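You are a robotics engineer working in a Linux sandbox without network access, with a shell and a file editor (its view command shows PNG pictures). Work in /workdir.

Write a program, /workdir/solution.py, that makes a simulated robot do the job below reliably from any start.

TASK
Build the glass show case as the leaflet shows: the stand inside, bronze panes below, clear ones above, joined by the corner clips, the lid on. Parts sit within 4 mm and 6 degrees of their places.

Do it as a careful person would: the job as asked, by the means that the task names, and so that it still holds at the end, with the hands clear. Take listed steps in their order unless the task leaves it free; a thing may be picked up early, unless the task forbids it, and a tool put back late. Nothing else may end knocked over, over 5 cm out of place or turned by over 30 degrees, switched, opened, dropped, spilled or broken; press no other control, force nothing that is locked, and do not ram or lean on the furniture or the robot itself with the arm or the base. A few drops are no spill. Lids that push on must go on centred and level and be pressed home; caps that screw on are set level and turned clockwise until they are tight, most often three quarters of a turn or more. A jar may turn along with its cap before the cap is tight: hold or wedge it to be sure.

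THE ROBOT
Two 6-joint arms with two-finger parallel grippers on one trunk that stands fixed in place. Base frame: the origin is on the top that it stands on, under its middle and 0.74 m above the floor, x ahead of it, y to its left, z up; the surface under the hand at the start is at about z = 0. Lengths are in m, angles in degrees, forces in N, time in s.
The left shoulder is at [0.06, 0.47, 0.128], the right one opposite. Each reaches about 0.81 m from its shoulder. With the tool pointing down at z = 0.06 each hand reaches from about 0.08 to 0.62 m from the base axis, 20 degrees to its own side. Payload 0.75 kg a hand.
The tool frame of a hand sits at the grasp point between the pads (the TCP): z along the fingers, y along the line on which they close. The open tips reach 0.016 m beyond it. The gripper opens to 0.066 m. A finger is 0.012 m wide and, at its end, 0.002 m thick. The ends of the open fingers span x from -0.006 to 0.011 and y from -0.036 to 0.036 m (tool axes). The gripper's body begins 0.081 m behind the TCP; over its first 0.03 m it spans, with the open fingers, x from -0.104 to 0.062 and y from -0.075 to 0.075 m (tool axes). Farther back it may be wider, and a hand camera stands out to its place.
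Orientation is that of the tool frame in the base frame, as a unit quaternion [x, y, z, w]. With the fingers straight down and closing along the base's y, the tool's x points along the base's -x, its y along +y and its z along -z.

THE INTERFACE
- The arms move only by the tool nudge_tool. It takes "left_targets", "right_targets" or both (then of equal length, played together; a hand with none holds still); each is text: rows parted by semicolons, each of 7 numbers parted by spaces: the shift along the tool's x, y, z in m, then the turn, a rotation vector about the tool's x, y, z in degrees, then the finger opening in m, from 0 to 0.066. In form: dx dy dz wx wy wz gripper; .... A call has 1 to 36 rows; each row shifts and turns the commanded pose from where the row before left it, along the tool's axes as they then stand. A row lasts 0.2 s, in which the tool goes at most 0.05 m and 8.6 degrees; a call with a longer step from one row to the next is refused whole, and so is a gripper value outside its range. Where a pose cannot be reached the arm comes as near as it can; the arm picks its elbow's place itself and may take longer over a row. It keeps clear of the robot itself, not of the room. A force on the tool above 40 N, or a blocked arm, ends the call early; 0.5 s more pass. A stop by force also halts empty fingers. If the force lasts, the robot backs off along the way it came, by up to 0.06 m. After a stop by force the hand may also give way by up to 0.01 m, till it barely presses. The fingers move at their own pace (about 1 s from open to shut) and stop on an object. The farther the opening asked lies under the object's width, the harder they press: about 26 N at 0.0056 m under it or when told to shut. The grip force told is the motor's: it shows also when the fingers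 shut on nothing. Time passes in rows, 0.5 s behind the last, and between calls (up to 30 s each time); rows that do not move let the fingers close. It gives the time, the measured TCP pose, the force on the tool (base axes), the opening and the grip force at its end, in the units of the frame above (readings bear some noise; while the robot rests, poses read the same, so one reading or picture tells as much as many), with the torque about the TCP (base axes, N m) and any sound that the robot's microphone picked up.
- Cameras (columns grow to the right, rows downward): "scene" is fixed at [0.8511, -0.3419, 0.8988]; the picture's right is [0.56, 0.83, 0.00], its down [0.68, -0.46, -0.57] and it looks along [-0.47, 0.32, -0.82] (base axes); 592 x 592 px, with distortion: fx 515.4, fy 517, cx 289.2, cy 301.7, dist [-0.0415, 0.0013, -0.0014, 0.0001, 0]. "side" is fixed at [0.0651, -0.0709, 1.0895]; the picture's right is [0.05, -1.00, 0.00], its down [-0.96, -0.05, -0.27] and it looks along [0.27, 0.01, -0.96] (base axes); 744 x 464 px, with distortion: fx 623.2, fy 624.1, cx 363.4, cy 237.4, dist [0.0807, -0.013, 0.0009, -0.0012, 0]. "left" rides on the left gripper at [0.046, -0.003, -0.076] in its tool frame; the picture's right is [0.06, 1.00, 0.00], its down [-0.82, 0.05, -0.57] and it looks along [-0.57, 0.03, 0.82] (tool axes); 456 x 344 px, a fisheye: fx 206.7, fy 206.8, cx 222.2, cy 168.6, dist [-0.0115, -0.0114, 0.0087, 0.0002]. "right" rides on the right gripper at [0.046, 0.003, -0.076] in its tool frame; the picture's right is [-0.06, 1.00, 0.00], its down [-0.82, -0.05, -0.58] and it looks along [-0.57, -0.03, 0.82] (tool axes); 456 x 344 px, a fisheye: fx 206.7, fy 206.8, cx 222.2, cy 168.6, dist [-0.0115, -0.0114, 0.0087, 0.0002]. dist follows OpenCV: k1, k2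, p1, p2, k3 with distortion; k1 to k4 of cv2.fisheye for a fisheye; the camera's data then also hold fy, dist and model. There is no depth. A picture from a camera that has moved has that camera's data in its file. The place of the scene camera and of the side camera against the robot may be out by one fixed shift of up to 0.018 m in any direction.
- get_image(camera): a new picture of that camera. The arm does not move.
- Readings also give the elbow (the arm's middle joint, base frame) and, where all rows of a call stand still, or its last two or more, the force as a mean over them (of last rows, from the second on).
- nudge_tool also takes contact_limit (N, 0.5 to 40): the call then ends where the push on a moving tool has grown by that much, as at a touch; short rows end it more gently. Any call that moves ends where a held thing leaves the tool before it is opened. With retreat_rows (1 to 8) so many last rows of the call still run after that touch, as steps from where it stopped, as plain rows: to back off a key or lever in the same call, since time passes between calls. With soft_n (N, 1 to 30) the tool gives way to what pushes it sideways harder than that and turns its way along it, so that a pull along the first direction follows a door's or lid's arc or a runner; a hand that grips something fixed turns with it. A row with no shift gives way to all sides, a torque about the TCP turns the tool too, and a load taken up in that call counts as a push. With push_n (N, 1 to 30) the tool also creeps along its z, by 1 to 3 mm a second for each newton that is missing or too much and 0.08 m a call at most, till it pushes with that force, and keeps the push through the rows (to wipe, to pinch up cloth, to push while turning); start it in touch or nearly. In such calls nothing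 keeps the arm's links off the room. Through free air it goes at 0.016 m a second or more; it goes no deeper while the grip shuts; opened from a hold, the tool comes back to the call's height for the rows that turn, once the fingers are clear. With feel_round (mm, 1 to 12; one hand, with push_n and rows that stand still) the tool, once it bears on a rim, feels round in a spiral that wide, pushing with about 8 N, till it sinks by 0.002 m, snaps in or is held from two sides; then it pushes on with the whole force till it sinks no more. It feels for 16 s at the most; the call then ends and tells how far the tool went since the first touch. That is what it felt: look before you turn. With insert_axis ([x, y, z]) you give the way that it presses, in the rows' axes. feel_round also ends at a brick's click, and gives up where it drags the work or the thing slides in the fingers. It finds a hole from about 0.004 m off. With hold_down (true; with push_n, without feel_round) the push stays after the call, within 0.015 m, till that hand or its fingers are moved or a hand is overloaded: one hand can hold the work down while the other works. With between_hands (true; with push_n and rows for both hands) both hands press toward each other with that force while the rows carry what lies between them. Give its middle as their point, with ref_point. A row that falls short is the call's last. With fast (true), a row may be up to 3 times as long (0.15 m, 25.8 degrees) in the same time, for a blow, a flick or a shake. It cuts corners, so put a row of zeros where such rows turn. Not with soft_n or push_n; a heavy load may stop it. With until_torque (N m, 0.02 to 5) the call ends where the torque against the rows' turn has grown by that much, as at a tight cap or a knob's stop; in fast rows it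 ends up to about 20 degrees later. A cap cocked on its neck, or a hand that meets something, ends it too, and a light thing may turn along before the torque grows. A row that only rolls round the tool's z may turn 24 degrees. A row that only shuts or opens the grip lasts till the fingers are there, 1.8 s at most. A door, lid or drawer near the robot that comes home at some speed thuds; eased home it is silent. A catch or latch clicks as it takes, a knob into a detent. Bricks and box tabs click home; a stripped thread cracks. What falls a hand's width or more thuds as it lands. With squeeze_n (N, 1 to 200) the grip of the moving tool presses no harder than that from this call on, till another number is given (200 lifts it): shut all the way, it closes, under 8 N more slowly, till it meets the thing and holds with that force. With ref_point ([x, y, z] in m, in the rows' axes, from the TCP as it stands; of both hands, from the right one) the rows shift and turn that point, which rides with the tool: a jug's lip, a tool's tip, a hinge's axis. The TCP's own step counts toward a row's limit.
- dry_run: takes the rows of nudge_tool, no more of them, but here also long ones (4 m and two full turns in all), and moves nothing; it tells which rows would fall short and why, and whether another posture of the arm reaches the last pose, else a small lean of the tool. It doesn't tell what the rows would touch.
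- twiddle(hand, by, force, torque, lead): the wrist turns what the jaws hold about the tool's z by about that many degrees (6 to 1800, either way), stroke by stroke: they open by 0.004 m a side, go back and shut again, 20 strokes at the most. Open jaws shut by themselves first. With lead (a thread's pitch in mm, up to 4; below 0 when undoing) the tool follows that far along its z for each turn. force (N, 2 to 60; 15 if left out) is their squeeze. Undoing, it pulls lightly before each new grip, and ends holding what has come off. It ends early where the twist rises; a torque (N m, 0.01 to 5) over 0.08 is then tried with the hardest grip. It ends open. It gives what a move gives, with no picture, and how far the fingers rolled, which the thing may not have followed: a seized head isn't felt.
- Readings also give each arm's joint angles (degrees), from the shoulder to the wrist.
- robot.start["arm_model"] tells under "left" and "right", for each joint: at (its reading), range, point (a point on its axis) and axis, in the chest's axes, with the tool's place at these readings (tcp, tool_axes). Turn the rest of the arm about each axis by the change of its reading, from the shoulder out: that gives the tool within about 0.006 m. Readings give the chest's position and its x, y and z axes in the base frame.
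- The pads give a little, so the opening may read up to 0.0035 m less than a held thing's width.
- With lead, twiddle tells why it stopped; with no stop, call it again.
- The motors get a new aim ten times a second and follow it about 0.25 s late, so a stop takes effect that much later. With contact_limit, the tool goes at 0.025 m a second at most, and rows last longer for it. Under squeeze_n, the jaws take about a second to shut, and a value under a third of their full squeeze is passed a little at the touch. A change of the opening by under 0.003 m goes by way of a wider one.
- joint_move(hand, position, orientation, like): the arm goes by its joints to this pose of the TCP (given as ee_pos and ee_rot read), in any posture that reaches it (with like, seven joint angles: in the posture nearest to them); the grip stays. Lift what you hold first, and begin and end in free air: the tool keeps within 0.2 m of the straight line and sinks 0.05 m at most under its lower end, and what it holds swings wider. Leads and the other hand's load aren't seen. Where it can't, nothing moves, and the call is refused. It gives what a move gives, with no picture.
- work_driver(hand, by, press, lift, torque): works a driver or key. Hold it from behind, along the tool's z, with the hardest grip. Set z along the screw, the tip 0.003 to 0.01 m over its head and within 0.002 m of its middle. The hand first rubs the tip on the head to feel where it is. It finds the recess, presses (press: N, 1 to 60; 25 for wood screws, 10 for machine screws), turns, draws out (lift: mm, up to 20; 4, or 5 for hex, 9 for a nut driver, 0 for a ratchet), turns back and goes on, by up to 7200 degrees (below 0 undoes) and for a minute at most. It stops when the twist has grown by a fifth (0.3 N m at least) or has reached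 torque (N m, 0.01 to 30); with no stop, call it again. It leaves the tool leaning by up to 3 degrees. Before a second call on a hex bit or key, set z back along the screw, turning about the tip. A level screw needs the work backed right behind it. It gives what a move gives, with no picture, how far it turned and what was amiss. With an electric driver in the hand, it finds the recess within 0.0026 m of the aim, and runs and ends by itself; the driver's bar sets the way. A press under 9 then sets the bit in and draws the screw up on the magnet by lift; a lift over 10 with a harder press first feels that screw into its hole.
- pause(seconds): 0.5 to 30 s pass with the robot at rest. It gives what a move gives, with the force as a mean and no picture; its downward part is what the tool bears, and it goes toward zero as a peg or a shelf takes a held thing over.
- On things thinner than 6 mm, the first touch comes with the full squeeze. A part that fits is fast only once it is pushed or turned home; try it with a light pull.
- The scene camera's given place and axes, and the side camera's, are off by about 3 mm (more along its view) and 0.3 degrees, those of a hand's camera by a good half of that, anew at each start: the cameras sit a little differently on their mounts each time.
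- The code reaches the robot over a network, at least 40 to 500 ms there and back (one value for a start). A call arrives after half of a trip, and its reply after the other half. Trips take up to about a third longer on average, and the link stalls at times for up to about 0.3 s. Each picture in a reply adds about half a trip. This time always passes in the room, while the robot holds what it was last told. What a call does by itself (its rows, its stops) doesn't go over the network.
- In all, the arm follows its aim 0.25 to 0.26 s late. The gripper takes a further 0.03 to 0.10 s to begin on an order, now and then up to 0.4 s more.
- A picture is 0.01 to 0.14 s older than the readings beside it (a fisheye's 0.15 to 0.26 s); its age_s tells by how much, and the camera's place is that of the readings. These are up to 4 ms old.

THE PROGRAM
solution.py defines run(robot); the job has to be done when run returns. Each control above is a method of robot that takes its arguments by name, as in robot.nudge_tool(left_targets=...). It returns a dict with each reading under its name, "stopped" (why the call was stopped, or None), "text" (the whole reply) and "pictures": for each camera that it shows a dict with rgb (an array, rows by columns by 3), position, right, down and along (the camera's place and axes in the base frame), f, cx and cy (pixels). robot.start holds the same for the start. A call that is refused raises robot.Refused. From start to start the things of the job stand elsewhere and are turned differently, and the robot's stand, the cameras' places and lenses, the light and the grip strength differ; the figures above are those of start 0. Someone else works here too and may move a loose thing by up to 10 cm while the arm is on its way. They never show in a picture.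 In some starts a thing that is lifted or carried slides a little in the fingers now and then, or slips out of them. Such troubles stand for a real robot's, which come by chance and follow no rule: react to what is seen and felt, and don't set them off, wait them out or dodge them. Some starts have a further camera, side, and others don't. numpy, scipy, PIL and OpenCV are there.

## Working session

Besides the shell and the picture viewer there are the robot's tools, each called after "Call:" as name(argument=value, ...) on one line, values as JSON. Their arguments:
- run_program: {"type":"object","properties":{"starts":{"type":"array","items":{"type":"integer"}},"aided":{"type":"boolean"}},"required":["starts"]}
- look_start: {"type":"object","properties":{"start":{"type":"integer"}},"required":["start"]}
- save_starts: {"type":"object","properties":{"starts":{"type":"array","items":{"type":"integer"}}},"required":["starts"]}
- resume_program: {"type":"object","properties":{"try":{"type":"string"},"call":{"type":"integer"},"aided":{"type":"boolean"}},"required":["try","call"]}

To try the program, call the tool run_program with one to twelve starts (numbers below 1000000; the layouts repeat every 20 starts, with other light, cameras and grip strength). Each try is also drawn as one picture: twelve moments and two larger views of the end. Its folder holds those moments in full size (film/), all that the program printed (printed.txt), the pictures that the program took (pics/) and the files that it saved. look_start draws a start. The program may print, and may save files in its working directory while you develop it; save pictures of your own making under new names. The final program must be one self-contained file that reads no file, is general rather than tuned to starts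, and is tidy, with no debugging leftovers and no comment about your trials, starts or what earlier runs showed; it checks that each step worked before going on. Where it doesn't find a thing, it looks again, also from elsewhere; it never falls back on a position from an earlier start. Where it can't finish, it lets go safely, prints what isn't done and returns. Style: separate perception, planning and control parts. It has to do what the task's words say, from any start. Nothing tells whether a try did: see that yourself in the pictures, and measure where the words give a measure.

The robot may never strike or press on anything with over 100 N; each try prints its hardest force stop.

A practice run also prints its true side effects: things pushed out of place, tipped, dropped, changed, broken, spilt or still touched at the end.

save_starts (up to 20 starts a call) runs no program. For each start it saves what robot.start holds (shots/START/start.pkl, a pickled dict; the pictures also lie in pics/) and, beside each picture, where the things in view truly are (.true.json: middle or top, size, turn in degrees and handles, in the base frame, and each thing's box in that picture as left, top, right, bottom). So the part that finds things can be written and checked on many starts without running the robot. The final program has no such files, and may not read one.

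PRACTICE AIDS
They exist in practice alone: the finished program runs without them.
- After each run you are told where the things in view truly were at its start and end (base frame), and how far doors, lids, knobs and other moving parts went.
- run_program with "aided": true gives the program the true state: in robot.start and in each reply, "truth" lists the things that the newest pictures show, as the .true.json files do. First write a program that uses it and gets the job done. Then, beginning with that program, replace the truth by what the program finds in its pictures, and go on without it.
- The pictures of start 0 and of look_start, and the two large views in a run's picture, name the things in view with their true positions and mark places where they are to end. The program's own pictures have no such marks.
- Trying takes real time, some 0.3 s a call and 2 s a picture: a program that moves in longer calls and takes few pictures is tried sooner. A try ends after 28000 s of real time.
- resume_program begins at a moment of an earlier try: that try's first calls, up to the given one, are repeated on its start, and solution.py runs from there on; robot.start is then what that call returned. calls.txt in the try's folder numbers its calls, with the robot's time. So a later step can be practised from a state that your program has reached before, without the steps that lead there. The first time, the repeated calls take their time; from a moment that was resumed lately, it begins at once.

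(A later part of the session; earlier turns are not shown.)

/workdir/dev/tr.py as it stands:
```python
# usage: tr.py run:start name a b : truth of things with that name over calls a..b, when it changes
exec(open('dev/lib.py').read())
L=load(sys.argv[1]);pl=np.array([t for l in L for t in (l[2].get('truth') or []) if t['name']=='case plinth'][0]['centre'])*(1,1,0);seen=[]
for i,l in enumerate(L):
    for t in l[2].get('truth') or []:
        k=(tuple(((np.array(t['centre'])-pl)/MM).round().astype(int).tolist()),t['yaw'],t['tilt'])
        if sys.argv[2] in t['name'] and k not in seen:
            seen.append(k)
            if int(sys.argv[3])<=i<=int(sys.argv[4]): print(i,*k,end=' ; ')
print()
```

```bash
cd /workdir; cat src/70_control.py src/65_choices.py
```

```text
# ======================================================================================
# Control
# ======================================================================================

class Lag:
    """How far an arm's joints stay off their aims; it is learnt on the way.

    For each joint the terms are: a constant, sag under weight, friction, and friction that grows with weight.
    """

    USUAL = np.radians([(0, 0, 0.15, 0), (-0.17, -0.2, 0.42, 0.13), (0, -0.13, 0.1, 0.08),
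                        (0, -0.7, 0.11, 0), (0, -0.6, 0.13, 0), (0, -0.5, 0.13, 0)])
    SPREAD = np.radians([(0.03, 0, 0.05, 0), (0.15, 0.1, 0.2, 0.08), (0.15, 0.06, 0.15, 0.06),
                         (0.04, 0.3, 0.04, 0), (0.04, 0.3, 0.04, 0), (0.04, 0, 0.04, 0)])
    NOISE = np.radians([0.12, 0.16, 0.22, 0.2, 0.25, 0.2])

    def __init__(self, arm):
        self.arm, self.terms, self.covariance = arm, self.USUAL, self.SPREAD[..., None] ** 2 * np.eye(4)

    def factors(self, joints, heading):
        weight = self.arm.weight(joints)
        return np.stack(np.broadcast_arrays(1, weight, heading, heading * np.abs(weight)), 1)

    def aim_for(self, joints, heading=0):
        """What the motors must be told for the joints to stop at these angles when they come with this heading."""
        return joints + (self.factors(joints, heading) * self.terms).sum(1)

    def learn(self, aim, joints, heading, moved):
        factors = self.factors(joints, heading) * moved[:, None]
        leverage = np.einsum("jab,jb->ja", self.covariance, factors)
        gain = leverage / ((leverage * factors).sum(1) + self.NOISE ** 2)[:, None]
        self.terms = self.terms + gain * np.clip(aim - self.aim_for(joints, heading), -1.2 * DEG, 1.2 * DEG)[:, None]
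        self.covariance = self.covariance - gain[..., None] * leverage[:, None] + (0.12 * self.SPREAD[..., None]) ** 2 * np.eye(4)


class Hand:
    """One arm with its gripper: sends it along joint paths, making up for sag and friction."""

    WAIST, SHOULDER, ELBOW, ROLL = np.eye(6)[[0, 1, 2, 5]]

    def __init__(self, robot, side, base, hands):
        self.robot, self.side, self.hands = robot, side, hands
        self.arm = Arm(side, robot.start)
        self.model = Calibration(self.arm, base)
        self.part = self.hold = self.grip = None
        self.read(robot.start)
        self.aim, self.opening = self.joints, WIDE_OPEN
        self.heading, self.lag = np.zeros(6), Lag(self.arm)
        self.lens = View(robot.start["pictures"][side])
        self.lens.blockers = self.in_own_sight(WIDE_OPEN)

    def read(self, reply):
        self.joints, self.width = self.arm.read(reply), reply[self.side + "_width"]
        self.carry()

    def carry(self):
        if self.part is not None and self.part.holder is self:
            self.part.pose = self.tool() @ self.hold

    def tool(self):
        return self.model.tool(self.joints)

    def outline(self, joints=None):
        links = self.model.links(self.joints if joints is None else joints)
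        return union([outline(links, self.width), TURRET.at(links[0])])

    def in_own_sight(self, width):
        """The parts of the hand that its camera sees, in the camera's frame."""
        return union([fingers(round(width / MM)), RAIL]).at(inverse(self.model.seat()))

    def grasp(self, part, grip, pose):
        """Notes that a part, at about this pose, is in the hand; the pads let it only slide and turn between them."""
        pad, actual = grip.tool @ shift(*PAD), inverse(pose) @ self.tool() @ shift(*PAD)
        if part.shape.round_grip:
            pad = turn(EZ, np.arctan2(actual[1, 1], actual[0, 1]) - np.arctan2(pad[1, 1], pad[0, 1])) @ pad
        slip = motion_of(inverse(pad) @ actual) * (1, 0, 1, 0, 1, 0)
        self.part, self.grip, self.hold = part, grip, inverse(pad @ motion(slip) @ shift(*-PAD))
        part.holder, part.racked = self, False
        self.carry()

    def right_way_up(self, goal):
        """Describes the held part by that twin of it whose z points up at a goal; gives the goal for this twin."""
        twin = max(self.part.shape.twins, key=lambda each: round((goal @ each)[2, 2], 1))
        self.hold, self.grip = self.hold @ twin, self.grip._replace(tool=inverse(twin) @ self.grip.tool)
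        self.carry()
        return goal @ twin

    def feels(self, grip):
        """Whether the opening is that of fingers shut on a part with this grip."""
        return max(MM, grip.width - 4.5 * MM) < self.width < grip.width + 2.5 * MM

    def has_lost_part(self):
        return self.part is not None and self.part.holder is self and self.width < MM

    def off_centre(self):
        """How far the pads hold the part from the planned point."""
        return np.linalg.norm(apply(inverse(self.hold), PAD) - apply(self.grip.tool, PAD))

    def close_on(self, part, grip, error=np.eye(4)):
        """Shuts the fingers on a part; error is how this hand's reckoning differs from that of the part's pose."""
        opening, pose = self.opening, error @ part.pose
        self.set_opening(0, 2)
        if not self.feels(grip):
            self.set_opening(opening)
            raise Trouble(f"the fingers missed the {part.shape.name}")
        self.grasp(part, grip, pose)

    def release(self, play):
        if self.part is not None and self.part.holder is self:
            self.part.holder = None
        self.part = None
        self.set_opening(max(self.opening, self.width + 2 * MM + play))

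    def spread_of_part(self, slid=0):
        """The spread of the held part's pose; slid is how much more it may have slid and turned between the pads."""
        return spread_about(self.part.pose, self.tool() @ shift(*PAD), self.part.shape.in_hand + slid)

    def present_grip(self):
        return Grip(inverse(self.hold), self.grip.width)

    def take_reply(self, reply):
        for hand in self.hands:
            hand.read(reply)

    def synchronise(self):
        """Sets the commanded pose, which the rows build on, to a known one where the hand stands."""
        aim = self.lag.aim_for(self.joints)
        pose = self.arm.tool(aim)
        like = np.insert(np.degrees(aim * self.arm.signs), 2, 0)
        try:
            self.take_reply(self.robot.joint_move(hand=self.side, position=pose[:3, 3].tolist(), like=like.tolist(),
                                                  orientation=Rotation.from_matrix(pose[:3, :3]).as_quat().tolist()))
        except self.robot.Refused:
            aim = self.joints
        self.aim, self.heading = aim, np.zeros(6)

    def send(self, aims):
        """Plays one row for each aim."""
        for first in range(0, len(aims), 36):
            poses = [self.arm.tool(aim) for aim in [self.aim] + aims[first:first + 36]]
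            steps = [motion_of(inverse(one) @ other) / np.repeat([1, DEG], 3) for one, other in zip(poses, poses[1:])]
            rows = "; ".join(" ".join(f"{value:.7f}" for value in [*step, self.opening]) for step in steps)
            try:
                reply = self.robot.nudge_tool(**{self.side + "_targets": rows})
            except self.robot.Refused as refusal:
                self.synchronise()
                raise Trouble(f"the {self.side} arm refused a move: {refusal}") from refusal
            self.aim = aims[first:first + 36][-1]
            self.take_reply(reply)
            if reply["stopped"] or "out of reach" in reply["text"]:
                for hand in self.hands if reply["stopped"] else [self]:
                    hand.synchronise()
                raise Trouble(f"the {self.side} arm: {reply['stopped'] or 'out of reach'}")
            for hand in self.hands:
                if hand.has_lost_part():
                    raise Trouble(f"the {hand.part.shape.name} slipped out of the {hand.side} hand")

    def play(self, path, free):
        """Goes through postures, one for each row; in free air it learns how far the joints fall short."""
        aims, run = [], np.zeros(6)
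        for before, joints in zip([self.joints] + path, path):
            step = joints - before
            run = step + run * (run * step >= 0)
            self.heading = np.clip(self.heading + step / (0.06 * DEG), -1, 1)
            aims += [self.lag.aim_for(each, self.heading) for each in ((joints,) if aims else (before, joints))]
        self.send(aims + aims[-1:])
        if free:
            self.lag.learn(self.aim, self.joints, self.heading, np.abs(run) > 0.5 * DEG)

    def follow(self, waypoints):
        """Goes through joint waypoints in free air, easing in and out at each."""
        path = [self.joints]
        for waypoint in waypoints:
            path += self.leg(path[-1], waypoint)
        self.play(path[1:], True)

    def leg(self, start, end):
        """Rows between two postures that keep well within what a row may move."""
        count = 1
        while True:
            shares = np.linspace(0, 1, count + 1)
            shares = shares - 0.6 * np.sin(2 * np.pi * shares) / (2 * np.pi) * min(1, 6 / count)
            path = [start + share * (end - start) for share in shares]
            poses = [self.arm.tool(joints) for joints in path]
            steps = np.array([offset(one, other) for one, other in zip(poses, poses[1:])])
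            excess = (np.linalg.norm(steps.reshape(-1, 2, 3), axis=2) / (0.036, 7.5 * DEG)).max()
            if excess <= 1:
                return path[1:]
            count = max(count + 1, int(count * excess))

    def glide(self, tools, pace=4 * MM, free=False):
        """Goes in straight lines through tool poses."""
        path = []
        for before, tool in zip([self.tool()] + tools, tools):
            step = offset(before, tool)
            count = int(max(np.linalg.norm(step[:3]), 0.1 * np.linalg.norm(step[3:])) / pace) + 1
            path += [self.model.solve(nudged(before, step * share / count)) for share in range(1, count + 1)]
        if any(joints is None for joints in path):
            raise Trouble(f"the {self.side} arm cannot reach that far")
        self.play(path, free)

    def reach(self, tools, tolerance, pace=6 * MM):
        """Glides through tool poses in free air, and once or twice more to the last while the pads are not there."""
        self.glide(tools, pace, True)
        if np.linalg.norm(self.misses(tools[-1], PAD)) > tolerance + 9 * MM:
            raise Trouble(f"something is in the way of the {self.side} hand")
        for _ in range(2):
            if np.linalg.norm(self.misses(tools[-1], PAD)) > tolerance:
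                self.glide(tools[-1:], pace, True)

    def lower(self, tool):
        """Sinks to a tool pose stage by stage, but no farther once something bears the hand up."""
        for height in np.array([22, 15, 10, 5, 0]) * MM:
            before = self.tool()[2, 3]
            self.glide([raised(tool, height)], 3 * MM)
            if self.tool()[2, 3] > max(tool[2, 3] + height + 5 * MM, before - 4 * MM):
                return

    def misses(self, tool, points, joints=None):
        """How far points of the tool frame are from where they would be at a tool pose."""
        return apply(tool, points) - apply(self.model.tool(self.joints if joints is None else joints), points)

    def nearest(self, tool, points):
        """The joints that bring points of the tool frame nearest to their goals while the elbow stays as it is."""
        joints, moving = self.joints.copy(), self.ELBOW == 0
        weights = 1 / (np.array([0.15, 0.15, 0.6]) * MM * np.sqrt(len(points)))
        for _ in range(3):
            jacobian = np.kron(np.eye(2), self.model.base()[:3, :3]) @ self.arm.jacobian(joints)[:, moving]
            rows = weights[:, None] * swing(points @ tool[:3, :3].T) @ jacobian
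            wanted = np.r_[(self.misses(tool, points, joints) * weights).ravel(), offset(self.model.tool(joints), tool)[3:] / DEG]
            joints[moving] += np.linalg.lstsq(np.r_[rows.reshape(-1, 5), jacobian[3:] / DEG], wanted, rcond=None)[0]
        return joints

    def astray(self, tool, points):
        """How far sideways of their goals a stroke of the shoulder alone would take the points."""
        goal = self.nearest(tool, points)
        stroked = self.joints + self.SHOULDER * (goal - self.joints)
        return np.linalg.norm(self.misses(self.model.tool(goal), points, stroked)[:, :2], axis=1).max()

    def line_up(self, tool, points, tolerance):
        """Sets the wrist and waist so that a stroke of the shoulder alone takes the points to their goals.

        Shoulder and elbow have much friction and rest meanwhile. The wrist takes no small steps, so it gets a jolt.
        """
        trim, light = np.zeros(6), 1 - self.SHOULDER - self.ELBOW
        for attempt in range(4):
            if self.astray(tool, points) < tolerance * (1 + 0.2 * attempt):
                return
            step = light * (self.nearest(tool, points) - self.joints)
            self.heading = self.ROLL + self.WAIST * np.clip(self.heading + step / (0.03 * DEG), -1, 1)
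            goal = self.joints + step
            aim = self.lag.aim_for(goal, self.heading * (1 - 0.5 * self.WAIST)) + trim
            self.send(self.leg(self.aim, aim - 5 * DEG * self.ROLL) + [aim] * 3)
            trim = 0.5 * trim + 0.4 * light * np.clip(goal - self.joints, -0.4 * DEG, 0.4 * DEG)

    def stroke(self, height, point):
        """Lowers a point of the tool frame to a height with the shoulder alone."""
        now, lower = (apply(self.model.tool(self.joints + step * self.SHOULDER), point)[2] for step in (0, DEG))
        angle = (height - now) / (lower - now) * DEG
        taken_up = self.aim + self.SHOULDER * (self.lag.aim_for(self.joints, 1) - self.aim)
        self.send([taken_up + share * angle * self.SHOULDER for share in (0, 0.3, 0.6, 0.85, 1, 1)])
        self.heading = np.where(self.SHOULDER, 1, self.heading)

    def set_opening(self, opening, rows=1):
        self.opening = float(np.clip(opening, 0, WIDE_OPEN))
        self.send([self.aim] * rows)


def awkwardness(joints):
    """How near a posture is to a stretched elbow and to the wrist's limits, where the arm is least exact."""
    elbow, twist, pitch, roll = np.degrees(joints[2:])
    excess = [(60 - elbow) / 20, (pitch - 103) / 15, (35 - pitch) / 15, (abs(roll) - 145) / 20, (abs(twist) - 120) / 30]
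    return (np.maximum(excess, 0) ** 2).sum()


def sameness(target, camera, others):
    """By what angle a camera looks at the target too much like the most similar of some other cameras."""
    sights = unit([target - pose[:3, 3] for pose in [camera, *others]])
    return np.maximum(0, 40 * DEG - np.arccos(np.clip(sights[1:] @ sights[0], -1, 1))).max(initial=0)


def watching(hand, room, hiders, points, doubts, unlike):
    """Postures from which the hand's camera best tells where some points lie, the best first.

    doubts: for each part that bears on the points its shape, its pose and the information that there is on the pose.
    """
    def cost(effort, joints):
        camera, variance = hand.model.camera(joints), 0
        for shape, pose, known in doubts:
            near = points[np.argsort(np.linalg.norm(points - shape.body.at(pose).points.mean(0), axis=1))]
            levers = swing(apply(inverse(pose), near if shape is doubts[0][0] else near[:1]))
            covariance = np.linalg.inv(known + hand.lens.information(camera, shape, pose, hiders))
            variance += np.einsum("nij,jk,nik,i->n", levers, covariance, levers, (1, 1, 0.3)).mean()
        return np.log(variance) + 0.4 * effort + 2 * sameness(points.mean(0), camera, unlike)

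    ways = vantages(hand, room, points.mean(0), (0.16, 0.2, 0.25, 0.31), (12, 25, 38, 52, 68))
    return [joints for _, joints in cheapest_first((cost(effort, joints), joints) for effort, joints in ways)]


Transfer = collections.namedtuple("Transfer", "cost hand grip goal final passing", defaults=(None,) * 5)
Passing = collections.namedtuple("Passing", "giver grip pose")
NO_WAY = Transfer(np.inf)
LIFT, STAND_OFF = 34 * MM, 42 * MM


def headroom(part_top, tool, width):
    """How far the hand must rise for its fingertips to clear a height."""
    return part_top + 14 * MM - apply(tool, fingers(round(width / MM)).points)[:, 2].min()


def opening_for(shape, grip):
    return min(WIDE_OPEN, grip.width + shape.play)


class Planner:
    """Chooses the hand, the grip and the goal for moving one part."""

    def __init__(self, world, hands, part):
        self.world, self.hands, self.part, self.shape = world, hands, part, part.shape
        self.obstacles = world.obstacles([part])
        self.known, self.barred = {}, []

    def strain(self, hand, grip, pose, carried):
        """The cost of reaching down to a part in this pose, and of holding it this much higher; inf if it cannot be."""
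        tool, opening = pose @ grip.tool, opening_for(self.shape, grip)
        key = (hand.side, grip.width, carried, (tool.round(4) + 0).tobytes())
            self.known[key] = np.inf
            low = posture(hand, tool) if tool[2, 2] < -0.3 and abs(tool[2, 1]) < 0.2 else None
            if low is not None:
                rise = max(carried, headroom(apply(pose, self.shape.body.points)[:, 2].max(), tool, opening))
                high = posture(hand, raised(tool, rise))
                room = Room(hand, self.obstacles, opening)
                clearance = -1 if high is None else min(room.clearance(low), room.clearance(high))
                if clearance > 2 * MM:
                    lean = np.arccos(min(1, -tool[2, 2]))
                    self.known[key] = awkwardness(low) + (4 * MM / clearance) ** 2 + 0.7 * lean ** 2 + 0.2 * awkwardness(high)

    def carried(self, final):
        """How high over its goal the part arrives."""
        return self.shape.depth + 29 * MM if final else LIFT

    def holds(self, pose=None):
        """The ways in which the part can be taken where it is, or in another pose; each a cost, a hand and a grip."""
        if pose is None and self.part.holder is not None:
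            return [(0, self.part.holder, self.part.holder.present_grip())]
        pose = self.part.pose if pose is None else pose
        ways = [(self.strain(hand, grip, pose, LIFT) + self.reluctance(hand, grip, pose), hand, grip)
                for hand in self.hands for grip in self.shape.grips]
        return cheapest_first(way for way in ways if way[0] < np.inf)

    def reluctance(self, hand, grip, pose):
        """The cost of reaching across the case, of a makeshift grip, and of grips like those that led nowhere."""
        across = pose[1, 3] * hand.arm.shoulder[1] < 0
        alike = [np.inf if grip is way.grip else 0.4 for way in self.barred + self.part.failures if way.hand is hand]
        return 1.2 * across + (grip.width > self.shape.widest_grip) + sum(alike)

    def has_route(self, transfer):
        hand, grip = transfer.hand, transfer.grip
        start = raised(self.part.pose, LIFT) if transfer.passing is None else transfer.passing.pose
        start = hand.joints if hand is self.part.holder else posture(hand, start @ grip.tool)
        goal = posture(hand, raised(transfer.goal @ grip.tool, self.carried(transfer.final)))
        return Room(hand, self.obstacles, grip.width, self.shape.body.at(inverse(grip.tool))).route(start, goal) is not None

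    def best(self, holds, poses, final):
        """The best way from one of the holds to one of the poses, however the part is turned in it."""
        best, goals = NO_WAY, [pose @ twin for pose in poses for twin in self.shape.twins]
        if self.part.holder is not None:
            tried = [way.goal for way in self.barred + [way for way in self.part.failures if not way.final]]
            goals = [goal for goal in goals if not any(np.allclose(goal, other) for other in tried)]
        for cost, hand, grip in holds:
            if 0.6 * cost < best.cost:
                for goal in goals:
                    total = 0.6 * cost + self.strain(hand, grip, goal, self.carried(final))
                    if total < best.cost:
                        best = Transfer(total, hand, grip, goal, final)
        return best

    def direct(self, place, pose=None):
        return self.best([hold for hold in self.holds(pose) if hold[2].width < self.shape.widest_grip], [place], True)

    def free_spots(self):
        """Where the part could be set down, the best first."""
        radius = max(np.linalg.norm(self.shape.body.at(rest).points[:, :2], axis=1).max() for rest in self.shape.rests)
        others = union([self.world.known([self.part]), BENCH.walls])
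        shoulders = np.array([apply(hand.model.base(), hand.arm.shoulder)[:2] for hand in self.hands])
        spots = []
        for x, y in corners(np.arange(-0.2, 0.33, 0.02), np.arange(-0.54, 0.55, 0.02)):
            reach = np.linalg.norm(shoulders - (x, y), axis=1).min()
            if 0.2 < reach < 0.48:
                column = cylinder(radius / MM + 8, 0, 60, 8).at(shift(x, y, 0))
                heights, room = ground_under(column.points), column.gaps(others).min()
                if np.ptp(heights) == 0 and room > 8 * MM:
                    way = np.linalg.norm(self.part.pose[:2, 3] - (x, y))
                    spots.append((abs(reach - 0.32) + 0.2 * way - 2 * min(room, 0.06) - heights[0], x, y, heights[0]))
        chosen = []
        for _, *spot in sorted(spots):
            if all(np.linalg.norm(np.subtract(spot, other)) > 0.07 for other in chosen):
                chosen.append(spot)
        return chosen[:4]

    def resting_poses(self, spot):
        """Poses in which the part could be left at a spot, each with the index of its rest."""
        return [(index, shift(*spot) @ turn(EZ, yaw * DEG) @ rest)
                for index, (rest, turns) in enumerate(zip(self.shape.rests, self.shape.turns)) for yaw in range(0, turns, 20)]

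    def regrip(self, place):
        """A way to set the part down so that it can then be built in, or at least lies more nearly right."""
        holds, best = self.holds(), NO_WAY
        now = len(self.shape.rests) - 1 if self.part.holder else self.part.rest()
        for spot in self.free_spots():
            for index, pose in self.resting_poses(spot):
                first = self.best(holds[:40], [pose], False) if index <= min(now, 1) else NO_WAY
                if first.cost < best.cost:
                    after = min(self.direct(place, pose).cost, 8 + 4 * index if index < now else np.inf)
                    best = min(best, first._replace(cost=first.cost + after), key=lambda way: way.cost)
            if best.cost < 5:
                break
        return best

    def put_away(self):
        """A way to be rid of the held part: into a free slot of a rack, or down on a free spot, if need be as it hangs."""
        options = [self.world.free_slots()]
        if self.shape.rests:
            spots, hanging = self.free_spots(), resting(self.shape.body, turn(EY, np.pi) @ self.part.holder.hold)
            options = [[pose for spot in spots for index, pose in self.resting_poses(spot) if index < 2]]
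            options += [[shift(*spot) @ turn(EZ, yaw * DEG) @ raised(hanging, drop) for spot in spots for yaw in range(0, 360, 45)]
                        for drop in (0, 5 * MM, 12 * MM)]
        for poses in options:
            for _ in range(6):
                way = self.best(self.holds(), poses, False)
                if way.hand is None:
                    break
                if self.has_route(way):
                    return way
                self.barred.append(way)
        return NO_WAY

    def relay(self, place):
        """A way for one hand to bring the part and pass it in mid-air to the other, which builds it in."""
        def hand_at(grip):
            return union([fingers(round(opening_for(self.shape, grip) / MM)), PALM]).at(grip.tool)

        onward = [self.best([(self.reluctance(hand, grip, np.eye(4)), hand, grip)], [place], True)
                  for hand in self.hands for grip in self.shape.grips]
        pairs = [(way.cost + 0.6 * cost, way, giver, grip) for way in onward if way.cost < np.inf
                 for cost, giver, grip in self.holds()
                 if giver is not way.hand and hand_at(grip).gaps(hand_at(way.grip)).min() > 9 * MM]
        for cost, way, giver, grip in cheapest_first(pairs)[:6]:
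            pose = self.meeting([(giver, grip), (way.hand, way.grip)])
            if pose is not None:
                return way._replace(cost=cost + 2, passing=Passing(giver, grip, pose))
        return NO_WAY

    def meeting(self, grips):
        """A pose in mid-air in which both hands can hold the part, and can draw back from it; or None."""
        ways = []
        for x, y, z, yaw in corners((-0.15, -0.05, 0.05, 0.15), (-0.1, 0, 0.1), (0.1, 0.18, 0.26), range(0, 360, 15)):
            pose = shift(x, y, z) @ turn(EZ, yaw * DEG)
            postures = [[posture(hand, pose @ grip.tool @ shift(0, 0, -back)) for back in (0, STAND_OFF)] for hand, grip in grips]
            if all(joints is not None for pair in postures for joints in pair):
                ways.append((sum(awkwardness(joints) for pair in postures for joints in pair) + z + (abs(x) < 0.1), pose, postures))
        for _, pose, postures in cheapest_first(ways):
            arms = [outline(hand.model.links(pair[0]), 0.02) for (hand, _), pair in zip(grips, postures)]
            clear = [Room(hand, self.obstacles, 0.03).clearance(joints) for (hand, _), pair in zip(grips, postures) for joints in pair]
            if min(*clear, self.shape.body.at(pose).gaps(self.obstacles).min()) > 25 * MM and arms[0].gaps(arms[1]).min() > 8 * MM:
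                return pose
        return None


def choose(world, hands, parts):
    """Which of some parts of one shape to move next, and how."""
    shape = parts[0].shape
    planners, places = [Planner(world, hands, part) for part in parts], world.open_places(shape)
    for _ in range(10):
        ways = [[planner.direct(place) for place in places] for planner in planners]
        costs = np.minimum([[way.cost for way in row] for row in ways], 20)
        pairs = list(zip(*linear_sum_assignment(costs)))
        row, column = min(pairs, key=lambda pair: (costs[pair] > 10, pair[1] if isinstance(shape, Pane) else costs[pair]))
        way, planner = ways[row][column], planners[row]
        if way.cost > 6 or len(planner.barred) > 1:
            detour = planner.regrip(places[column]) if shape.rests else planner.relay(places[column])
            way = min(way._replace(cost=way.cost + 5 * len(planner.barred)), detour, key=lambda each: each.cost)
        if way.hand is None or planner.has_route(way):
            return planner.part, way
        planner.barred.append(way)
    return planner.part, NO_WAY
```

```bash
cd /workdir; cat runs/021_start368/printed.txt | tail; grep -v "moved\|judged\|meas " runs/021_start368/trace.txt | tail -90 | cut -c1-220
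```

```text
Setback: the right arm: stopped in row 10 (right hand): the held thing left the tool; the commanded pose is now the measured one.
Giving up: a clear pane cannot be found.
Not built in: 4 x clear pane, 1 x lid.
calls 434 real 2185 in calls 1372
268 CHECKED clip -0.5 -1.2 -0.6 -0.2 0.2 0.3
268 FETCH clip left from -33.7 385.3 31.4 rest 0 lean 15 t 1266
274    hold -0.3 0.0 1.9 0.2 -1.4 0.1
274 DELIVER left to 61.0 61.0 138.0 final cost 0.3 lean 15
274 insert
276   watcher at -95.8 -218.0 102.8
278    hold 0.3 -0.3 1.4 -0.6 0.5 0.4
278   survey keys 0.4 0.9 42.2 | 0.7 1.2 42.9 rot 0.7 1.8 -0.8 seat 0.2 -0.3 -0.0 0.0 0.0 0.2 w 10.7
280    lined 0.5 -0.0 -0.2 | 0.5 -0.0 0.1 rot -0.6 -0.2 0.0
282    hold 0.1 -0.1 1.0 -0.4 0.4 0.1
282   survey keys -0.0 -0.7 20.2 | -0.1 -0.8 20.2 rot -0.1 -0.1 0.3 seat 0.3 -0.0 -0.0 0.0 0.0 0.2 w 10.7
284    lined -0.2 -0.1 -0.3 | -0.2 -0.2 0.0 rot -0.7 -0.3 -0.1
285    stroked, above aim by 7.2 at 55.2 54.0 136.2
285   FAILED
288    hold 0.5 -0.2 1.4 -0.5 1.2 -0.3
288   survey keys -2.8 -0.6 23.0 | -2.9 -0.7 23.4 rot 0.4 1.1 0.3 seat 0.1 -0.4 -0.0 0.0 0.0 0.2 w 10.7
291    lined 0.7 0.4 -0.1 | 0.6 0.4 -0.1 rot -0.1 0.0 -0.1
292    stroked, above aim by 2.1 at 54.8 52.3 131.1
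295    hold -0.2 -0.1 1.9 -0.5 0.8 -0.1
295   survey keys 0.7 0.6 -1.2 | 0.8 0.6 -1.2 rot 0.2 -0.0 -0.3 seat 0.1 -0.7 -0.0 0.0 0.0 0.3 w 10.7
295   ENTERED
295 true_up
295 let_go
299 CHECKED clip -0.5 -0.7 -0.1 0.6 0.0 -0.2
299 FETCH clip left from 0.5 310.6 31.6 rest 0 lean 30 t 1364
305    hold 0.2 -0.2 -0.2 -0.2 0.3 0.3
305 DELIVER left to -61.0 -61.0 138.0 final cost 0.6 lean 30
305 insert
308   watcher at 10.5 -91.2 123.9
310    hold 1.2 -0.3 -0.3 -0.3 -1.3 0.1
310   survey keys -1.7 -4.1 44.9 | -1.7 -4.1 44.2 rot -2.0 -0.3 0.0 seat 0.0 0.1 0.0 -0.0 -0.0 0.1 w 10.5
314    lined -0.6 0.6 -0.3 | -0.6 0.6 -0.4 rot -0.6 0.1 -0.0
316    hold 1.5 -0.3 -0.8 -0.7 -1.7 1.1
316   survey keys -0.4 -1.3 22.5 | -0.2 -1.1 22.0 rot -0.5 -1.1 -0.6 seat 0.0 0.2 -0.0 0.0 0.0 0.1 w 10.5
318    lined -0.1 0.5 -0.2 | -0.1 0.5 -0.2 rot -0.2 0.1 -0.1
319    stroked, above aim by 0.6 at -53.3 -54.6 129.6
322    hold 1.7 -0.0 -1.1 -0.3 -1.6 1.0
322   survey keys 0.2 -1.2 0.5 | 0.2 -1.1 0.5 rot -0.0 0.2 -0.1 seat -0.3 -0.1 -0.0 -0.0 -0.0 0.1 w 10.5
322   ENTERED
322 true_up
322 let_go
326 CHECKED clip 0.0 -0.3 0.2 -1.8 -0.4 -0.9
326 FETCH clip left from 37.9 462.2 21.3 rest 3 lean 36 t 1511
332    hold 1.5 0.1 -1.1 -0.3 -1.5 0.2
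332 DELIVER left to 101.1 392.6 30.5 regrip cost 3.0 lean 54
335    hold 1.4 -0.2 -1.4 0.6 -1.8 0.9
340 let_go
342 FETCH clip left from 102.0 391.7 30.5 rest 0 lean 30 t 1626
348    hold 0.6 0.4 -0.1 -0.2 -5.8 -0.1
348 DELIVER left to 61.0 -61.0 138.0 final cost 0.7 lean 30
348 insert
351   watcher at -65.6 -124.8 67.9
353    hold 1.0 0.1 -1.1 -0.3 -4.7 -0.2
353   survey keys -4.5 -1.4 47.5 | -4.4 -1.4 47.9 rot -0.4 1.6 -0.2 seat -0.1 -0.0 -0.0 0.0 -0.0 -0.0 w 10.5
356    lined 0.7 0.5 -0.4 | 0.7 0.4 -0.3 rot -0.6 -0.4 0.3
358    hold 0.9 -0.0 -1.8 -0.1 -6.5 -0.2
358   survey keys -0.5 0.2 24.8 | -0.5 0.2 24.3 rot -0.3 -1.5 0.0 seat 0.5 0.3 -0.0 -0.0 0.0 -0.1 w 10.5
361    lined 0.0 0.3 -0.4 | 0.0 0.3 -0.4 rot -0.4 -0.4 0.1
363    hold 0.7 0.0 -1.6 -0.1 -6.3 -0.1
363   survey keys -0.8 -1.6 19.0 | -0.7 -1.5 19.1 rot 0.1 0.2 -0.4 seat -0.1 -0.1 0.0 -0.0 0.0 0.0 w 10.5
365    lined 0.1 0.3 -0.3 | 0.2 0.2 -0.2 rot -0.4 -0.1 0.3
366    stroked, above aim by 7.4 at 53.3 -55.5 136.4
366   FAILED
369    hold 0.4 0.1 -1.6 -0.3 -6.1 0.1
369   survey keys -2.0 0.1 21.8 | -2.0 0.1 21.9 rot 0.1 0.3 -0.2 seat -0.0 -0.1 0.0 -0.0 0.0 0.0 w 10.5
369    lined 0.3 0.3 -0.5 | 0.3 0.2 -0.5 rot -0.3 -0.4 0.2
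370    stroked, above aim by 7.2 at 52.3 -55.8 136.2
370   FAILED
372   watcher at -98.2 -32.4 124.1
374    hold 0.5 -0.4 -1.6 -0.6 -5.4 0.1
374   survey keys -0.3 -2.0 24.2 | -0.2 -1.9 24.5 rot -0.1 0.9 -0.5 seat -0.5 0.1 -0.0 -0.0 0.0 0.1 w 10.5
376    lined -0.6 -0.0 -0.3 | -0.5 -0.1 -0.3 rot -0.5 -0.3 0.2
378    hold 0.5 0.1 -1.5 -0.8 -5.6 0.0
378   survey keys -0.8 -0.9 23.6 | -0.8 -0.8 23.6 rot 0.1 -0.0 -0.2 seat -0.5 0.2 -0.0 -0.0 0.0 0.1 w 10.5
378    lined 0.0 0.0 -0.3 | 0.1 -0.1 -0.2 rot -0.8 -0.5 0.2
379    stroked, above aim by -0.7 at 53.2 -53.5 128.3
382    hold 0.1 -0.1 -1.6 -0.5 -5.8 -0.0
382   survey keys -0.4 0.2 -0.2 | -0.4 0.2 -0.2 rot -0.3 0.2 -0.0 seat -0.3 -0.3 0.0 -0.0 0.0 0.1 w 10.5
382   ENTERED
382 true_up
382 let_go
386 CHECKED clip -0.4 -0.2 0.2 0.5 -0.1 -0.7
386 FETCH clear pane right from 5.0 -175.0 15.0 rest - lean 30 t 1956
393 DELIVER right to 0.0 61.0 139.0 final cost 1.0 lean 30
393 insert
397 TROUBLE the right arm: stopped in row 10 (right hand): the held thing left the tool; the commanded pose is now the measured one
397 recover
398 search
433 finish
433 recover
```

```bash
cd /workdir; python3 dev/tr.py 21:368 clear 386 400 | cut -c1-220; grep -n "^39[0-9]\|^38[6-9]" runs/021_start368/trace.txt | cut -c1-220; sed -n 385,400p runs/021_start368/calls.txt | cut -c1-200
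```

```text
392 (5, -176, 102) -90.0 0 ; 393 (5, -176, 103) -90.0 0 ; 394 (7, -175, 105) -90.0 0 ; 395 (-92, -220, 18) -74.0 90 ; 
697:386    meas clip sup 0.61 n 210 d 0.4 -0.1 0.3 0.2 -0.7 -0.8
698:386    meas clip sup 0.61 n 208 d -0.2 0.4 0.2 0.0 -0.6 -0.7
699:386 CHECKED clip -0.4 -0.2 0.2 0.5 -0.1 -0.7
700:386 FETCH clear pane right from 5.0 -175.0 15.0 rest - lean 30 t 1956
701:387    moved r 27 off 0.7 0.1 -0.4 0.1 -0.2 0.1 
702:388    meas clear pane sup 0.76 n 55 d 0.4 0.2 0.0 0.1 0.0 -0.0
703:389    moved r 7 off 1.0 0.6 1.7 0.0 -0.2 0.6 
704:390    moved r 1 off 1.1 -0.0 0.8 0.0 -0.3 0.3 
705:392    moved r 5 off -0.5 -0.8 -1.1 -0.1 -0.0 0.0 
706:393    meas clear pane sup 0.81 n 78 d 1.1 -0.0 0.4 0.0 -0.5 -0.1
707:393    meas clear pane sup 0.66 n 46 d -0.1 0.0 0.1 0.0 0.1 -0.2
708:393 DELIVER right to 0.0 61.0 139.0 final cost 1.0 lean 30
709:393 insert
710:394    moved l 21 off 1.7 0.5 0.7 -0.1 -0.1 -0.2 
711:397 TROUBLE the right arm: stopped in row 10 (right hand): the held thing left the tool; the commanded pose is now the measured one
712:397 recover
713:398 search
714:399    moved r 19 off -0.1 -0.8 -0.1 0.2 -0.2 0.1 
385 956.2 s get_image
386 956.7 s get_image
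387 974.2 s nudge_tool
388 974.5 s get_image
389 977.3 s nudge_tool
390 978.7 s nudge_tool
391 980.1 s nudge_tool
392 982.3 s nudge_tool
393 982.6 s get_image
394 988.5 s nudge_tool
395 994.0 s nudge_tool
396 994.9 s joint_move
397 995.9 s joint_move
398 997.3 s nudge_tool
399 1004.3 s nudge_tool
400 1004.6 s get_image
```

```bash
cd /workdir; cat src/40_shapes.py
```

```text
# ======================================================================================
# The things: their shapes (in mm), their edges as cameras see them, and how they are held and fitted
# ======================================================================================

QUARTERS = [turn(EZ, k * np.pi / 2) for k in range(4)]
NORMALS = np.array([quarter[:3, 0] for quarter in QUARTERS])
BOARD_TOP, PLINTH_TOP, WALL_LINE = 15 * MM, 43 * MM, 61 * MM

Grip = collections.namedtuple("Grip", "tool width")
Entry = collections.namedtuple("Entry", "touch dip path")


def square(reach, height, length=None):
    """The four sides of a square about the z axis, in the order of NORMALS."""
    length = reach if length is None else length
    return np.array([apply(quarter, [(reach, -length, height), (reach, length, height)]) for quarter in QUARTERS]) * MM


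def grips_at(point, closing, approach, tilts, width):
    """Grips on one point, leaning about the closing line, with the camera on either side."""
    ways = [(rot(closing, tilt * DEG) @ approach, side * closing) for tilt in tilts for side in (1, -1)]
    return [Grip(frame(np.c_[np.cross(y, z), y, z], np.array(point) * MM) @ shift(*-PAD), width * MM) for z, y in ways]


def turned_grips(grips, turns):
    return [Grip(pose @ grip.tool, grip.width) for pose in turns for grip in grips]


def resting(body, pose):
    """The pose lowered until the body stands on z = 0, centred over the origin."""
    points = apply(pose, body.points)
    return shift(*-(points.max(0) + points.min(0))[:2] / 2, -points[:, 2].min()) @ pose


class Bench:
    """What stays put: the table and what is around it, the board with the plinth and the racks, and the leaflet."""

    BOARD = ((-135, 195), (-420, 420), (0, 15))
    plinth = box((-82, 82), (-82, 82), (15, 43))
    racks = union([box((-12, 149), (132 * side, 218 * side), (15, 31)) for side in (1, -1)])
    leaflet = hull([(x, y, z) for x, z in ((200, 0), (345, 270), (410, 270), (410, 0)) for y in (-570, -95)])
    table = box((-900, 900), (-1200, 1200), (-50, 0))
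    walls = union([box((-900, 900), (-800, -608), (0, 1200)), box((420, 600), (-800, 900), (0, 1200)),
                   box((100, 600), (660, 900), (0, 1200))])
    fittings = union([box((-97, 97), (-97, 97), (15, 25)), plinth, racks, leaflet])
    hiders = union([box(*BOARD), plinth, racks, leaflet])
    body = union([table, block(*BOARD), fittings, walls])
    TABLE = np.array([0.385, 0.595])
    RIM = np.array([(195, -420, 15), (195, 420, 15), (-135, 420, 15), (-135, -420, 15)]) * MM

    def marks(self, eye):
        rim = np.stack([self.RIM, np.roll(self.RIM, -1, 0)], 1)
        toward = NORMALS @ eye.point
        far = toward < (self.RIM * NORMALS).sum(1)
        marks = eye.lines(rim[far], NORMALS[far], cue(TAN, 0.4, -0.8))
        far, near = toward < 0.082, toward > 0.09
        marks += eye.lines(square(82, 43)[far], NORMALS[far], BRIGHTER)
        marks += eye.lines(square(82, 43)[near], NORMALS[near], ANY, 0.2)
        marks += eye.lines(square(82, 25, 56)[near], NORMALS[near], BRIGHTER, 0.2)
        marks += eye.lines(square(54.7, 43), NORMALS, cue(GREEN, 1), 0.3)
        marks += eye.lines(square(64.6, 43, 55), NORMALS, BRIGHTER, 0.3)
        return marks + eye.circle(15.2 * MM, PLINTH_TOP, ANY, 0.5)


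class Fingers:
    """The two edges of each finger that the hand's own camera sees against the background."""

    EDGES = np.array([[(-3.36, 0.46, 10.9), (-24.25, 6.26, -46.6)], [(8.36, 2.83, 14.4), (14.2, 15.1, -14.3)]]) * MM
    OUTWARD = np.array([(-1, -1, 0), (0, 1, 1)])

    def __init__(self, width):
        self.edges = self.EDGES + EY * width / 2

    def marks(self, eye):
        mirror = np.array([1, -1, 1])
        return eye.lines([self.edges, self.edges * mirror], np.r_[self.OUTWARD, self.OUTWARD * mirror], BRIGHTER)


class Lathed:
    """A round brass piece, from the radii and heights of its profile."""

    def __init__(self, profile):
        self.profile = np.array(profile, float)
        self.body = self.solid(32)

    def solid(self, count):
        rings = [ring(radius, height, count) for radius, height in self.profile]
        return union([hull(np.r_[low, high]) for low, high in zip(rings, rings[1:])])

    def marks(self, eye):
        bearing, distance = np.arctan2(eye.point[1], eye.point[0]), np.hypot(*eye.point[:2]) / MM
        sides = [[rot(EZ, bearing + side * np.arccos(min(1, low[0] / distance))) @ (low[0], 0, end[1]) for end in (low, high)]
                 for low, high in zip(self.profile, self.profile[1:]) if low[0] == high[0] for side in (1, -1)]
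        marks = eye.lines(np.array(sides) * MM, contrast=cue(BRASS, 1))
        for radius, height in self.profile * MM:
            marks += eye.circle(radius, height, cue(BRASS, 1))
        return eye.outline(marks, self.body)


class Shape:
    """A kind of part.

    places: its poses in the finished case. twins: the turns that leave it as it is. rests: how it can lie about,
    the way it is built in first. keys: the points that enter first, depth: how far they enter, and binds: how firmly
    it holds a neighbour along its axes. slack: how far it may be off its place once it is built in. play: how much
    wider than the part the fingers open, and off_centre: how far from the planned point they may hold it. Grips wider
    than widest_grip only serve to set the part upright.
    """

    opaque = True
    round_grip = False
    twins = [np.eye(4)]
    rests = tints = ()
    depth = 14 * MM
    binds = np.ones(3)
    play, leeway, off_centre, widest_grip = 20 * MM, 1.8 * MM, 7 * MM, np.inf
    usual_support, swell = 0.38, 0
    in_hand = mm_deg(2, 0.6, 2, 1.5, 3, 1)
    sliding, longest_slide = mm_deg(2, 0, 2, 0, 3, 0), 8

    def apart(self, pose, other):
        """By how much two poses differ, at the point where they differ most."""
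        points = self.body.points
        return min(np.linalg.norm(apply(pose @ twin, points) - apply(other, points), axis=1).max() for twin in self.twins)

    def entry(self, attempt):
        """Relative to its place: the pose in which it comes to the opening, how far it dips, and its way on."""
        return Entry(shift(0, 0, self.depth), 7 * MM, [])


class Stand(Shape):
    """Its origin is the middle of its foot's underside."""

    name = "stand"
    round_grip = True
    lathed = Lathed([(15, 0), (15, 20), (8, 26), (8, 50), (22, 56), (22, 68)])
    body = union([cylinder(15, 0, 24), cylinder(8, 24, 50, 6), cylinder(22.3, 52, 68)])
    solid = lathed.body
    twins = [turn(EZ, k * 15 * DEG) for k in range(24)]
    places = [shift(0, 0, 27 * MM)]
    depth = 16 * MM
    rests = [np.eye(4), resting(solid, turn(EY, 82.9 * DEG)), resting(solid, turn(EY, np.pi))]
    turns = (10, 360, 10)
    tints, darkest = [BRASS], 0
    grips = turned_grips(grips_at((0, 0, 60), EY, -EZ, (0, 15, 30, 45, 60, 82), 44), twins)
    keys = ring(12, 0, 4) * MM
    slack = mm_deg(0.3, 0.3, 0.3, 0.7, 0.7, 0.01)

    def marks(self, eye):
        return self.lathed.marks(eye) + eye.circle(15 * MM, 20 * MM, ANY, 0.7) + eye.circle(22 * MM, 68 * MM, ANY, 0.4)

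    def entry(self, attempt):
        """It dips in with one side of its foot and wobbles, so that the hole's rim centres it."""
        def leaning(bearing, back, sunk):
            heading = turn(EZ, (100 * attempt + bearing) * DEG)
            return heading @ shift(-back * MM, 0, self.depth - sunk * MM) @ turn(EY, 6 * DEG) @ inverse(heading)

        wobble = [leaning(bearing, 0, 3) for bearing in range(0, 241, 60)]
        return Entry(leaning(0, 1, -1.6), 3 * MM, wobble + [shift(0, 0, self.depth - 7.5 * MM)])


class Pane(Shape):
    """Its origin is the middle of its lower edge, its y its normal."""

    opaque = False
    body = solid = box((-54.5, 54.5), (-2.25, 2.25), (0, 109))
    edges = apply(shift(0, 0, 54.5 * MM) @ turn(EX, np.pi / 2), np.r_[square(54.5, 2.25), square(54.5, -2.25)])
    twins = QUARTERS[::2]
    grips = turned_grips(grips_at((0, 0, 92), EY, -EZ, (0, 15, 30), 5) + grips_at((5, 0, 95), EY, -EZ, (42,), 5)
                         + grips_at((22, 0, 94), EY, -EZ, (30, 42, 52), 5) + grips_at((36, 0, 93), EY, -EZ, (52, 61, 70), 5), twins)
    keys = np.array([(-54.5, 0, 0), (54.5, 0, 0)]) * MM
    binds = np.array([0.3, 1, 1])
    in_hand = mm_deg(2, 0.4, 2, 0.45, 3, 0.5)
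    in_rack = mm_deg(1.2, 0.7, 0.3, 1.4, 0.15, 0.4)
    sliding, longest_slide = mm_deg(5, 0, 5, 0, 2, 0), 18
    usual_support, swell = 0.55, 0.8
    play = 16 * MM

    def __init__(self, name, rim_contrast, quarters, level, depth, slack):
        self.name, self.rim_contrast, self.depth, self.slack = name, rim_contrast, depth * MM, slack
        self.places = [QUARTERS[k] @ shift(0, WALL_LINE, level * MM) for k in quarters]

    def marks(self, eye):
        return eye.outline(eye.lines(self.edges, contrast=self.rim_contrast, weights=0.5), self.body)

    def entry(self, attempt):
        """It goes in with one corner first, slides up to the end of the gap, and then comes level."""
        side, across = (-1) ** attempt, (0, 0, 1.5, -1.5)[attempt % 4] * MM

        def slanted(angle, beyond, sunk):
            corner = shift(side * beyond * MM, across, self.depth - sunk * MM)
            return corner @ about(side * self.keys[1], turn(EY, side * angle * DEG))

        return Entry(slanted(4, -3, 0), 5 * MM, [slanted(4, 2.5, 5), slanted(0, 1.5, 8)])


class Clip(Shape):
    """Its origin is the middle of its post; its slotted arms run along x and y."""

    name = "clip"
    CUE = cue(WHITE, 1, -0.2, 0.25)
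    SWAP = frame(np.array([[0.0, 1, 0], [1, 0, 0], [0, 0, -1]]))
    WALL = [(5.7, 15.5), (4.7, 15.5), (2.8, 11), (2.8, -11), (4.7, -15.5), (5.7, -15.5)]
    arm = union([hull([(x, side * y, z) for x in (5, 23.6) for y, z in wall]) for wall in [WALL] for side in (1, -1)]
                + [box((5, 23.6), (-3, 3), (-1.5, 1.5))])
    solid = union([box((-5.7, 5.7), (-5.7, 5.7), (-15.5, 15.5)), arm, arm.at(SWAP)])
    body = union([box((-5.7, 23.6), (-5.7, 5.7), (-15.5, 15.5)), box((-5.7, 5.7), (-5.7, 23.6), (-15.5, 15.5))])
    twins = [np.eye(4), SWAP]
    places = [quarter @ shift(-WALL_LINE, -WALL_LINE, 138 * MM) for quarter in QUARTERS]
    rests = [resting(body, np.eye(4)), resting(body, turn(EX, np.pi / 2)), resting(body, turn(EX, -np.pi / 2)),
             resting(body, turn(EX, np.pi / 2) @ turn(EZ, -135 * DEG))]
    turns = (360, 360, 360, 360)
    tints, darkest = [GREY], 0.27
    grips = turned_grips(grips_at((17.5, 0, 5), EY, -EZ, (0, 15, 30, 45, 60), 11.4)
                         + grips_at((17.5, 0, -5), EY, EZ, (0, -15, -30, -45, -60), 11.4)
                         + grips_at((17.5, 0, 0), EY, -EX, (0,), 11.4)
                         + grips_at((9, 0, 4), EX, -EZ, (36, 45, 54, 63), 29.3)
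                         + grips_at((9, 0, -4), EX, EZ, (-36, -45, -54, -63), 29.3)
                         + grips_at((7.4, 7.4, 7), unit(EX - EY), -EZ, (38, 45, 54, 63), 41.4), twins)
    widest_grip = 12 * MM
    keys = np.array([(16, 0, -15.5), (0, 16, -15.5)]) * MM
    slack = mm_deg(1.5, 1.5, 0.4, 1, 1, 1)
    play, off_centre = 16 * MM, 4.5 * MM

    def __init__(self):
        walls = np.array([[(y * side, z) for y, z in self.WALL] for side in (1, -1)])
        ends = np.concatenate([np.full((2, 6, 1), 23.6), walls], 2)
        lines = [np.stack([ends, np.roll(ends, 1, 1)], 2), np.stack([ends, ends - (17.9, 0, 0)], 2),
                 [[(x, -5.7, z), (x, 5.7, z)] for x, z in corners((-5.7, 5.7), (-15.5, 15.5))],
                 [[(23.6, -2.8, z), (23.6, 2.8, z)] for z in (-1.5, 1.5)]]
        lines = np.concatenate([np.reshape(group, (-1, 2, 3)) for group in lines]) * MM
        upright = np.array([[(x, x, -15.5), (x, x, 15.5)] for x in (-5.7, 5.7)]) * MM
        self.edges = np.r_[lines, apply(self.SWAP, lines), upright]

    def marks(self, eye):
        return eye.outline(eye.lines(self.edges, contrast=self.CUE), self.solid, creases=0.6)

    def entry(self, attempt):
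        """It starts a little outside its place, so that the post clears the panes' ends; later attempts scan around that."""
        outside = np.array([(1, 1), (1.9, 0.3), (1, 1), (0.3, 1.9), (2.1, 2.1), (-0.2, -0.2)])[attempt % 6] * MM
        return Entry(shift(*-outside, self.depth), 7.5 * MM, [])


class Lid(Shape):
    """Its origin is the middle of its skirt's lower edge."""

    name = "lid"
    round_grip = True
    knob = Lathed([(12, 28), (12, 42.5)])
    plate = union([box((-76, 76), (-76, 76), (8.3, 18)), box((-70.5, 70.5), (-70.5, 70.5), (0, 8.3))])
    body = solid = union([plate, cylinder(12, 18, 43)])
    twins = QUARTERS
    places = [shift(0, 0, 240 * MM)]
    rests = [np.eye(4)]
    turns = (90,)
    tints, darkest = [BROWN, BRASS], 0
    grips = turned_grips(grips_at((0, 0, 34), EY, -EZ, (0, 15, 30, 45), 24), Stand.twins)
    keys = np.array([apply(quarter, (61, 0, 0)) for quarter in QUARTERS]) * MM
    depth = 8 * MM
    slack = mm_deg(2, 2, 0.5, 0.5, 0.5, 1)

    def marks(self, eye):
        edges = eye.lines(np.r_[square(76, 18), square(76, 8.3), square(70.5, 0)], contrast=cue(BROWN, 0.6, 0.5))
        return eye.outline(edges, self.plate) + self.knob.marks(eye)

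    def entry(self, attempt):
        """It dips a little, and comes level on the rest of its way."""
        return Entry(shift(0, 0, self.depth), 5 * MM, [np.eye(4)])


BENCH, STAND, CLIP, LID = Bench(), Stand(), Clip(), Lid()
BRONZE = Pane("bronze pane", cue(AMBER, 1, 0.4, 0.2), (2, 0, 3, 1), 27.3, 15.7, mm_deg(0.5, 0.35, 0.2, 0.3, 0.1, 0.2))
CLEAR = Pane("clear pane", cue(AQUA, 1, 0.15, 0.2), (0, 2, 3, 1), 139, 14.5, mm_deg(1.2, 1.5, 0.4, 1.8, 0.3, 0.7))
BUILD_ORDER = (STAND, BRONZE, CLIP, CLEAR, LID)
RACK_SLOTS = [(shape, shift((5 + 42 * index) * MM, side * 175 * MM, BOARD_TOP) @ turn(EZ, np.pi / 2))
              for shape, side in ((BRONZE, 1), (CLEAR, -1)) for index in range(4)]
```

```bash
cd /workdir; for d in runs/01[0-9]_* runs/02*; do if grep -q "left the tool\|slipped out" $d/printed.txt 2>/dev/null; then echo "$d: $(grep -B6 'TROUBLE.*\(left the tool\|slipped out\)' $d/trace.txt | grep -c TROUBLE) | $(awk '/FETCH/{f=$0} /TROUBLE.*(left the tool|slipped out)/{print f}' $d/trace.txt | cut -c1-60 | tr '\n' ';') | $(grep -h 'Giving\|is built' $d/printed.txt | tr '\n' ' ')"; fi; done; ls runs | cut -c1-3 | sort | uniq -c | tr '\n' ' '
```

```text
runs/018_start308: 2 | 156 FETCH bronze pane left from 131.0 175.0 15.0 rest - lean;417 FETCH clip left from 39.0 461.8 21.0 rest 2 lean 27 t 22; | Giving up: too many steps have failed. 
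runs/019_start328: 1 | 266 FETCH clip left from 38.7 462.0 21.1 rest 2 lean 36 t 14; | Giving up: too many steps have failed. 
runs/019_start331: 2 | 22 FETCH stand left from 188.0 297.8 14.8 rest 0 lean 14 t 2;120 FETCH bronze pane left from 47.0 175.0 15.0 rest - lean ; | The show case is built. 
runs/019_start336: 1 | 83 FETCH bronze pane right from 5.0 175.0 15.0 rest - lean 3; | The show case is built. 
runs/020_start340: 1 | 424 FETCH clear pane right from 89.0 -175.0 15.0 rest - lean; | The show case is built. 
runs/020_start349: 1 | 431 FETCH lid right from 42.9 -431.3 13.8 rest 0 lean 5 t 21; | The show case is built. 
runs/020_start350: 1 | 22 FETCH stand left from 149.5 369.8 15.1 rest 0 lean 14 t 2; | The show case is built. 
runs/020_start352: 1 | 360 FETCH clear pane right from 47.0 -175.0 15.0 rest - lean; | The show case is built. 
runs/020_start362: 1 | 471 FETCH clear pane right from 131.0 -175.0 15.0 rest - lea; | Giving up: a clear pane cannot be found. 
runs/021_start368: 1 | 386 FETCH clear pane right from 5.0 -175.0 15.0 rest - lean ; | Giving up: a clear pane cannot be found. 
runs/021_start371: 1 | 473 FETCH lid right from 57.9 -395.7 15.9 rest 0 lean 15 t 2; | The show case is built. 
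      1 002       1 003       1 004       1 005       3 006       1 007       1 008       1 009       1 010       1 011       1 012       1 013       1 014       1 015      12 016       1 017      12 018      12 019      12 020      12 021 
```

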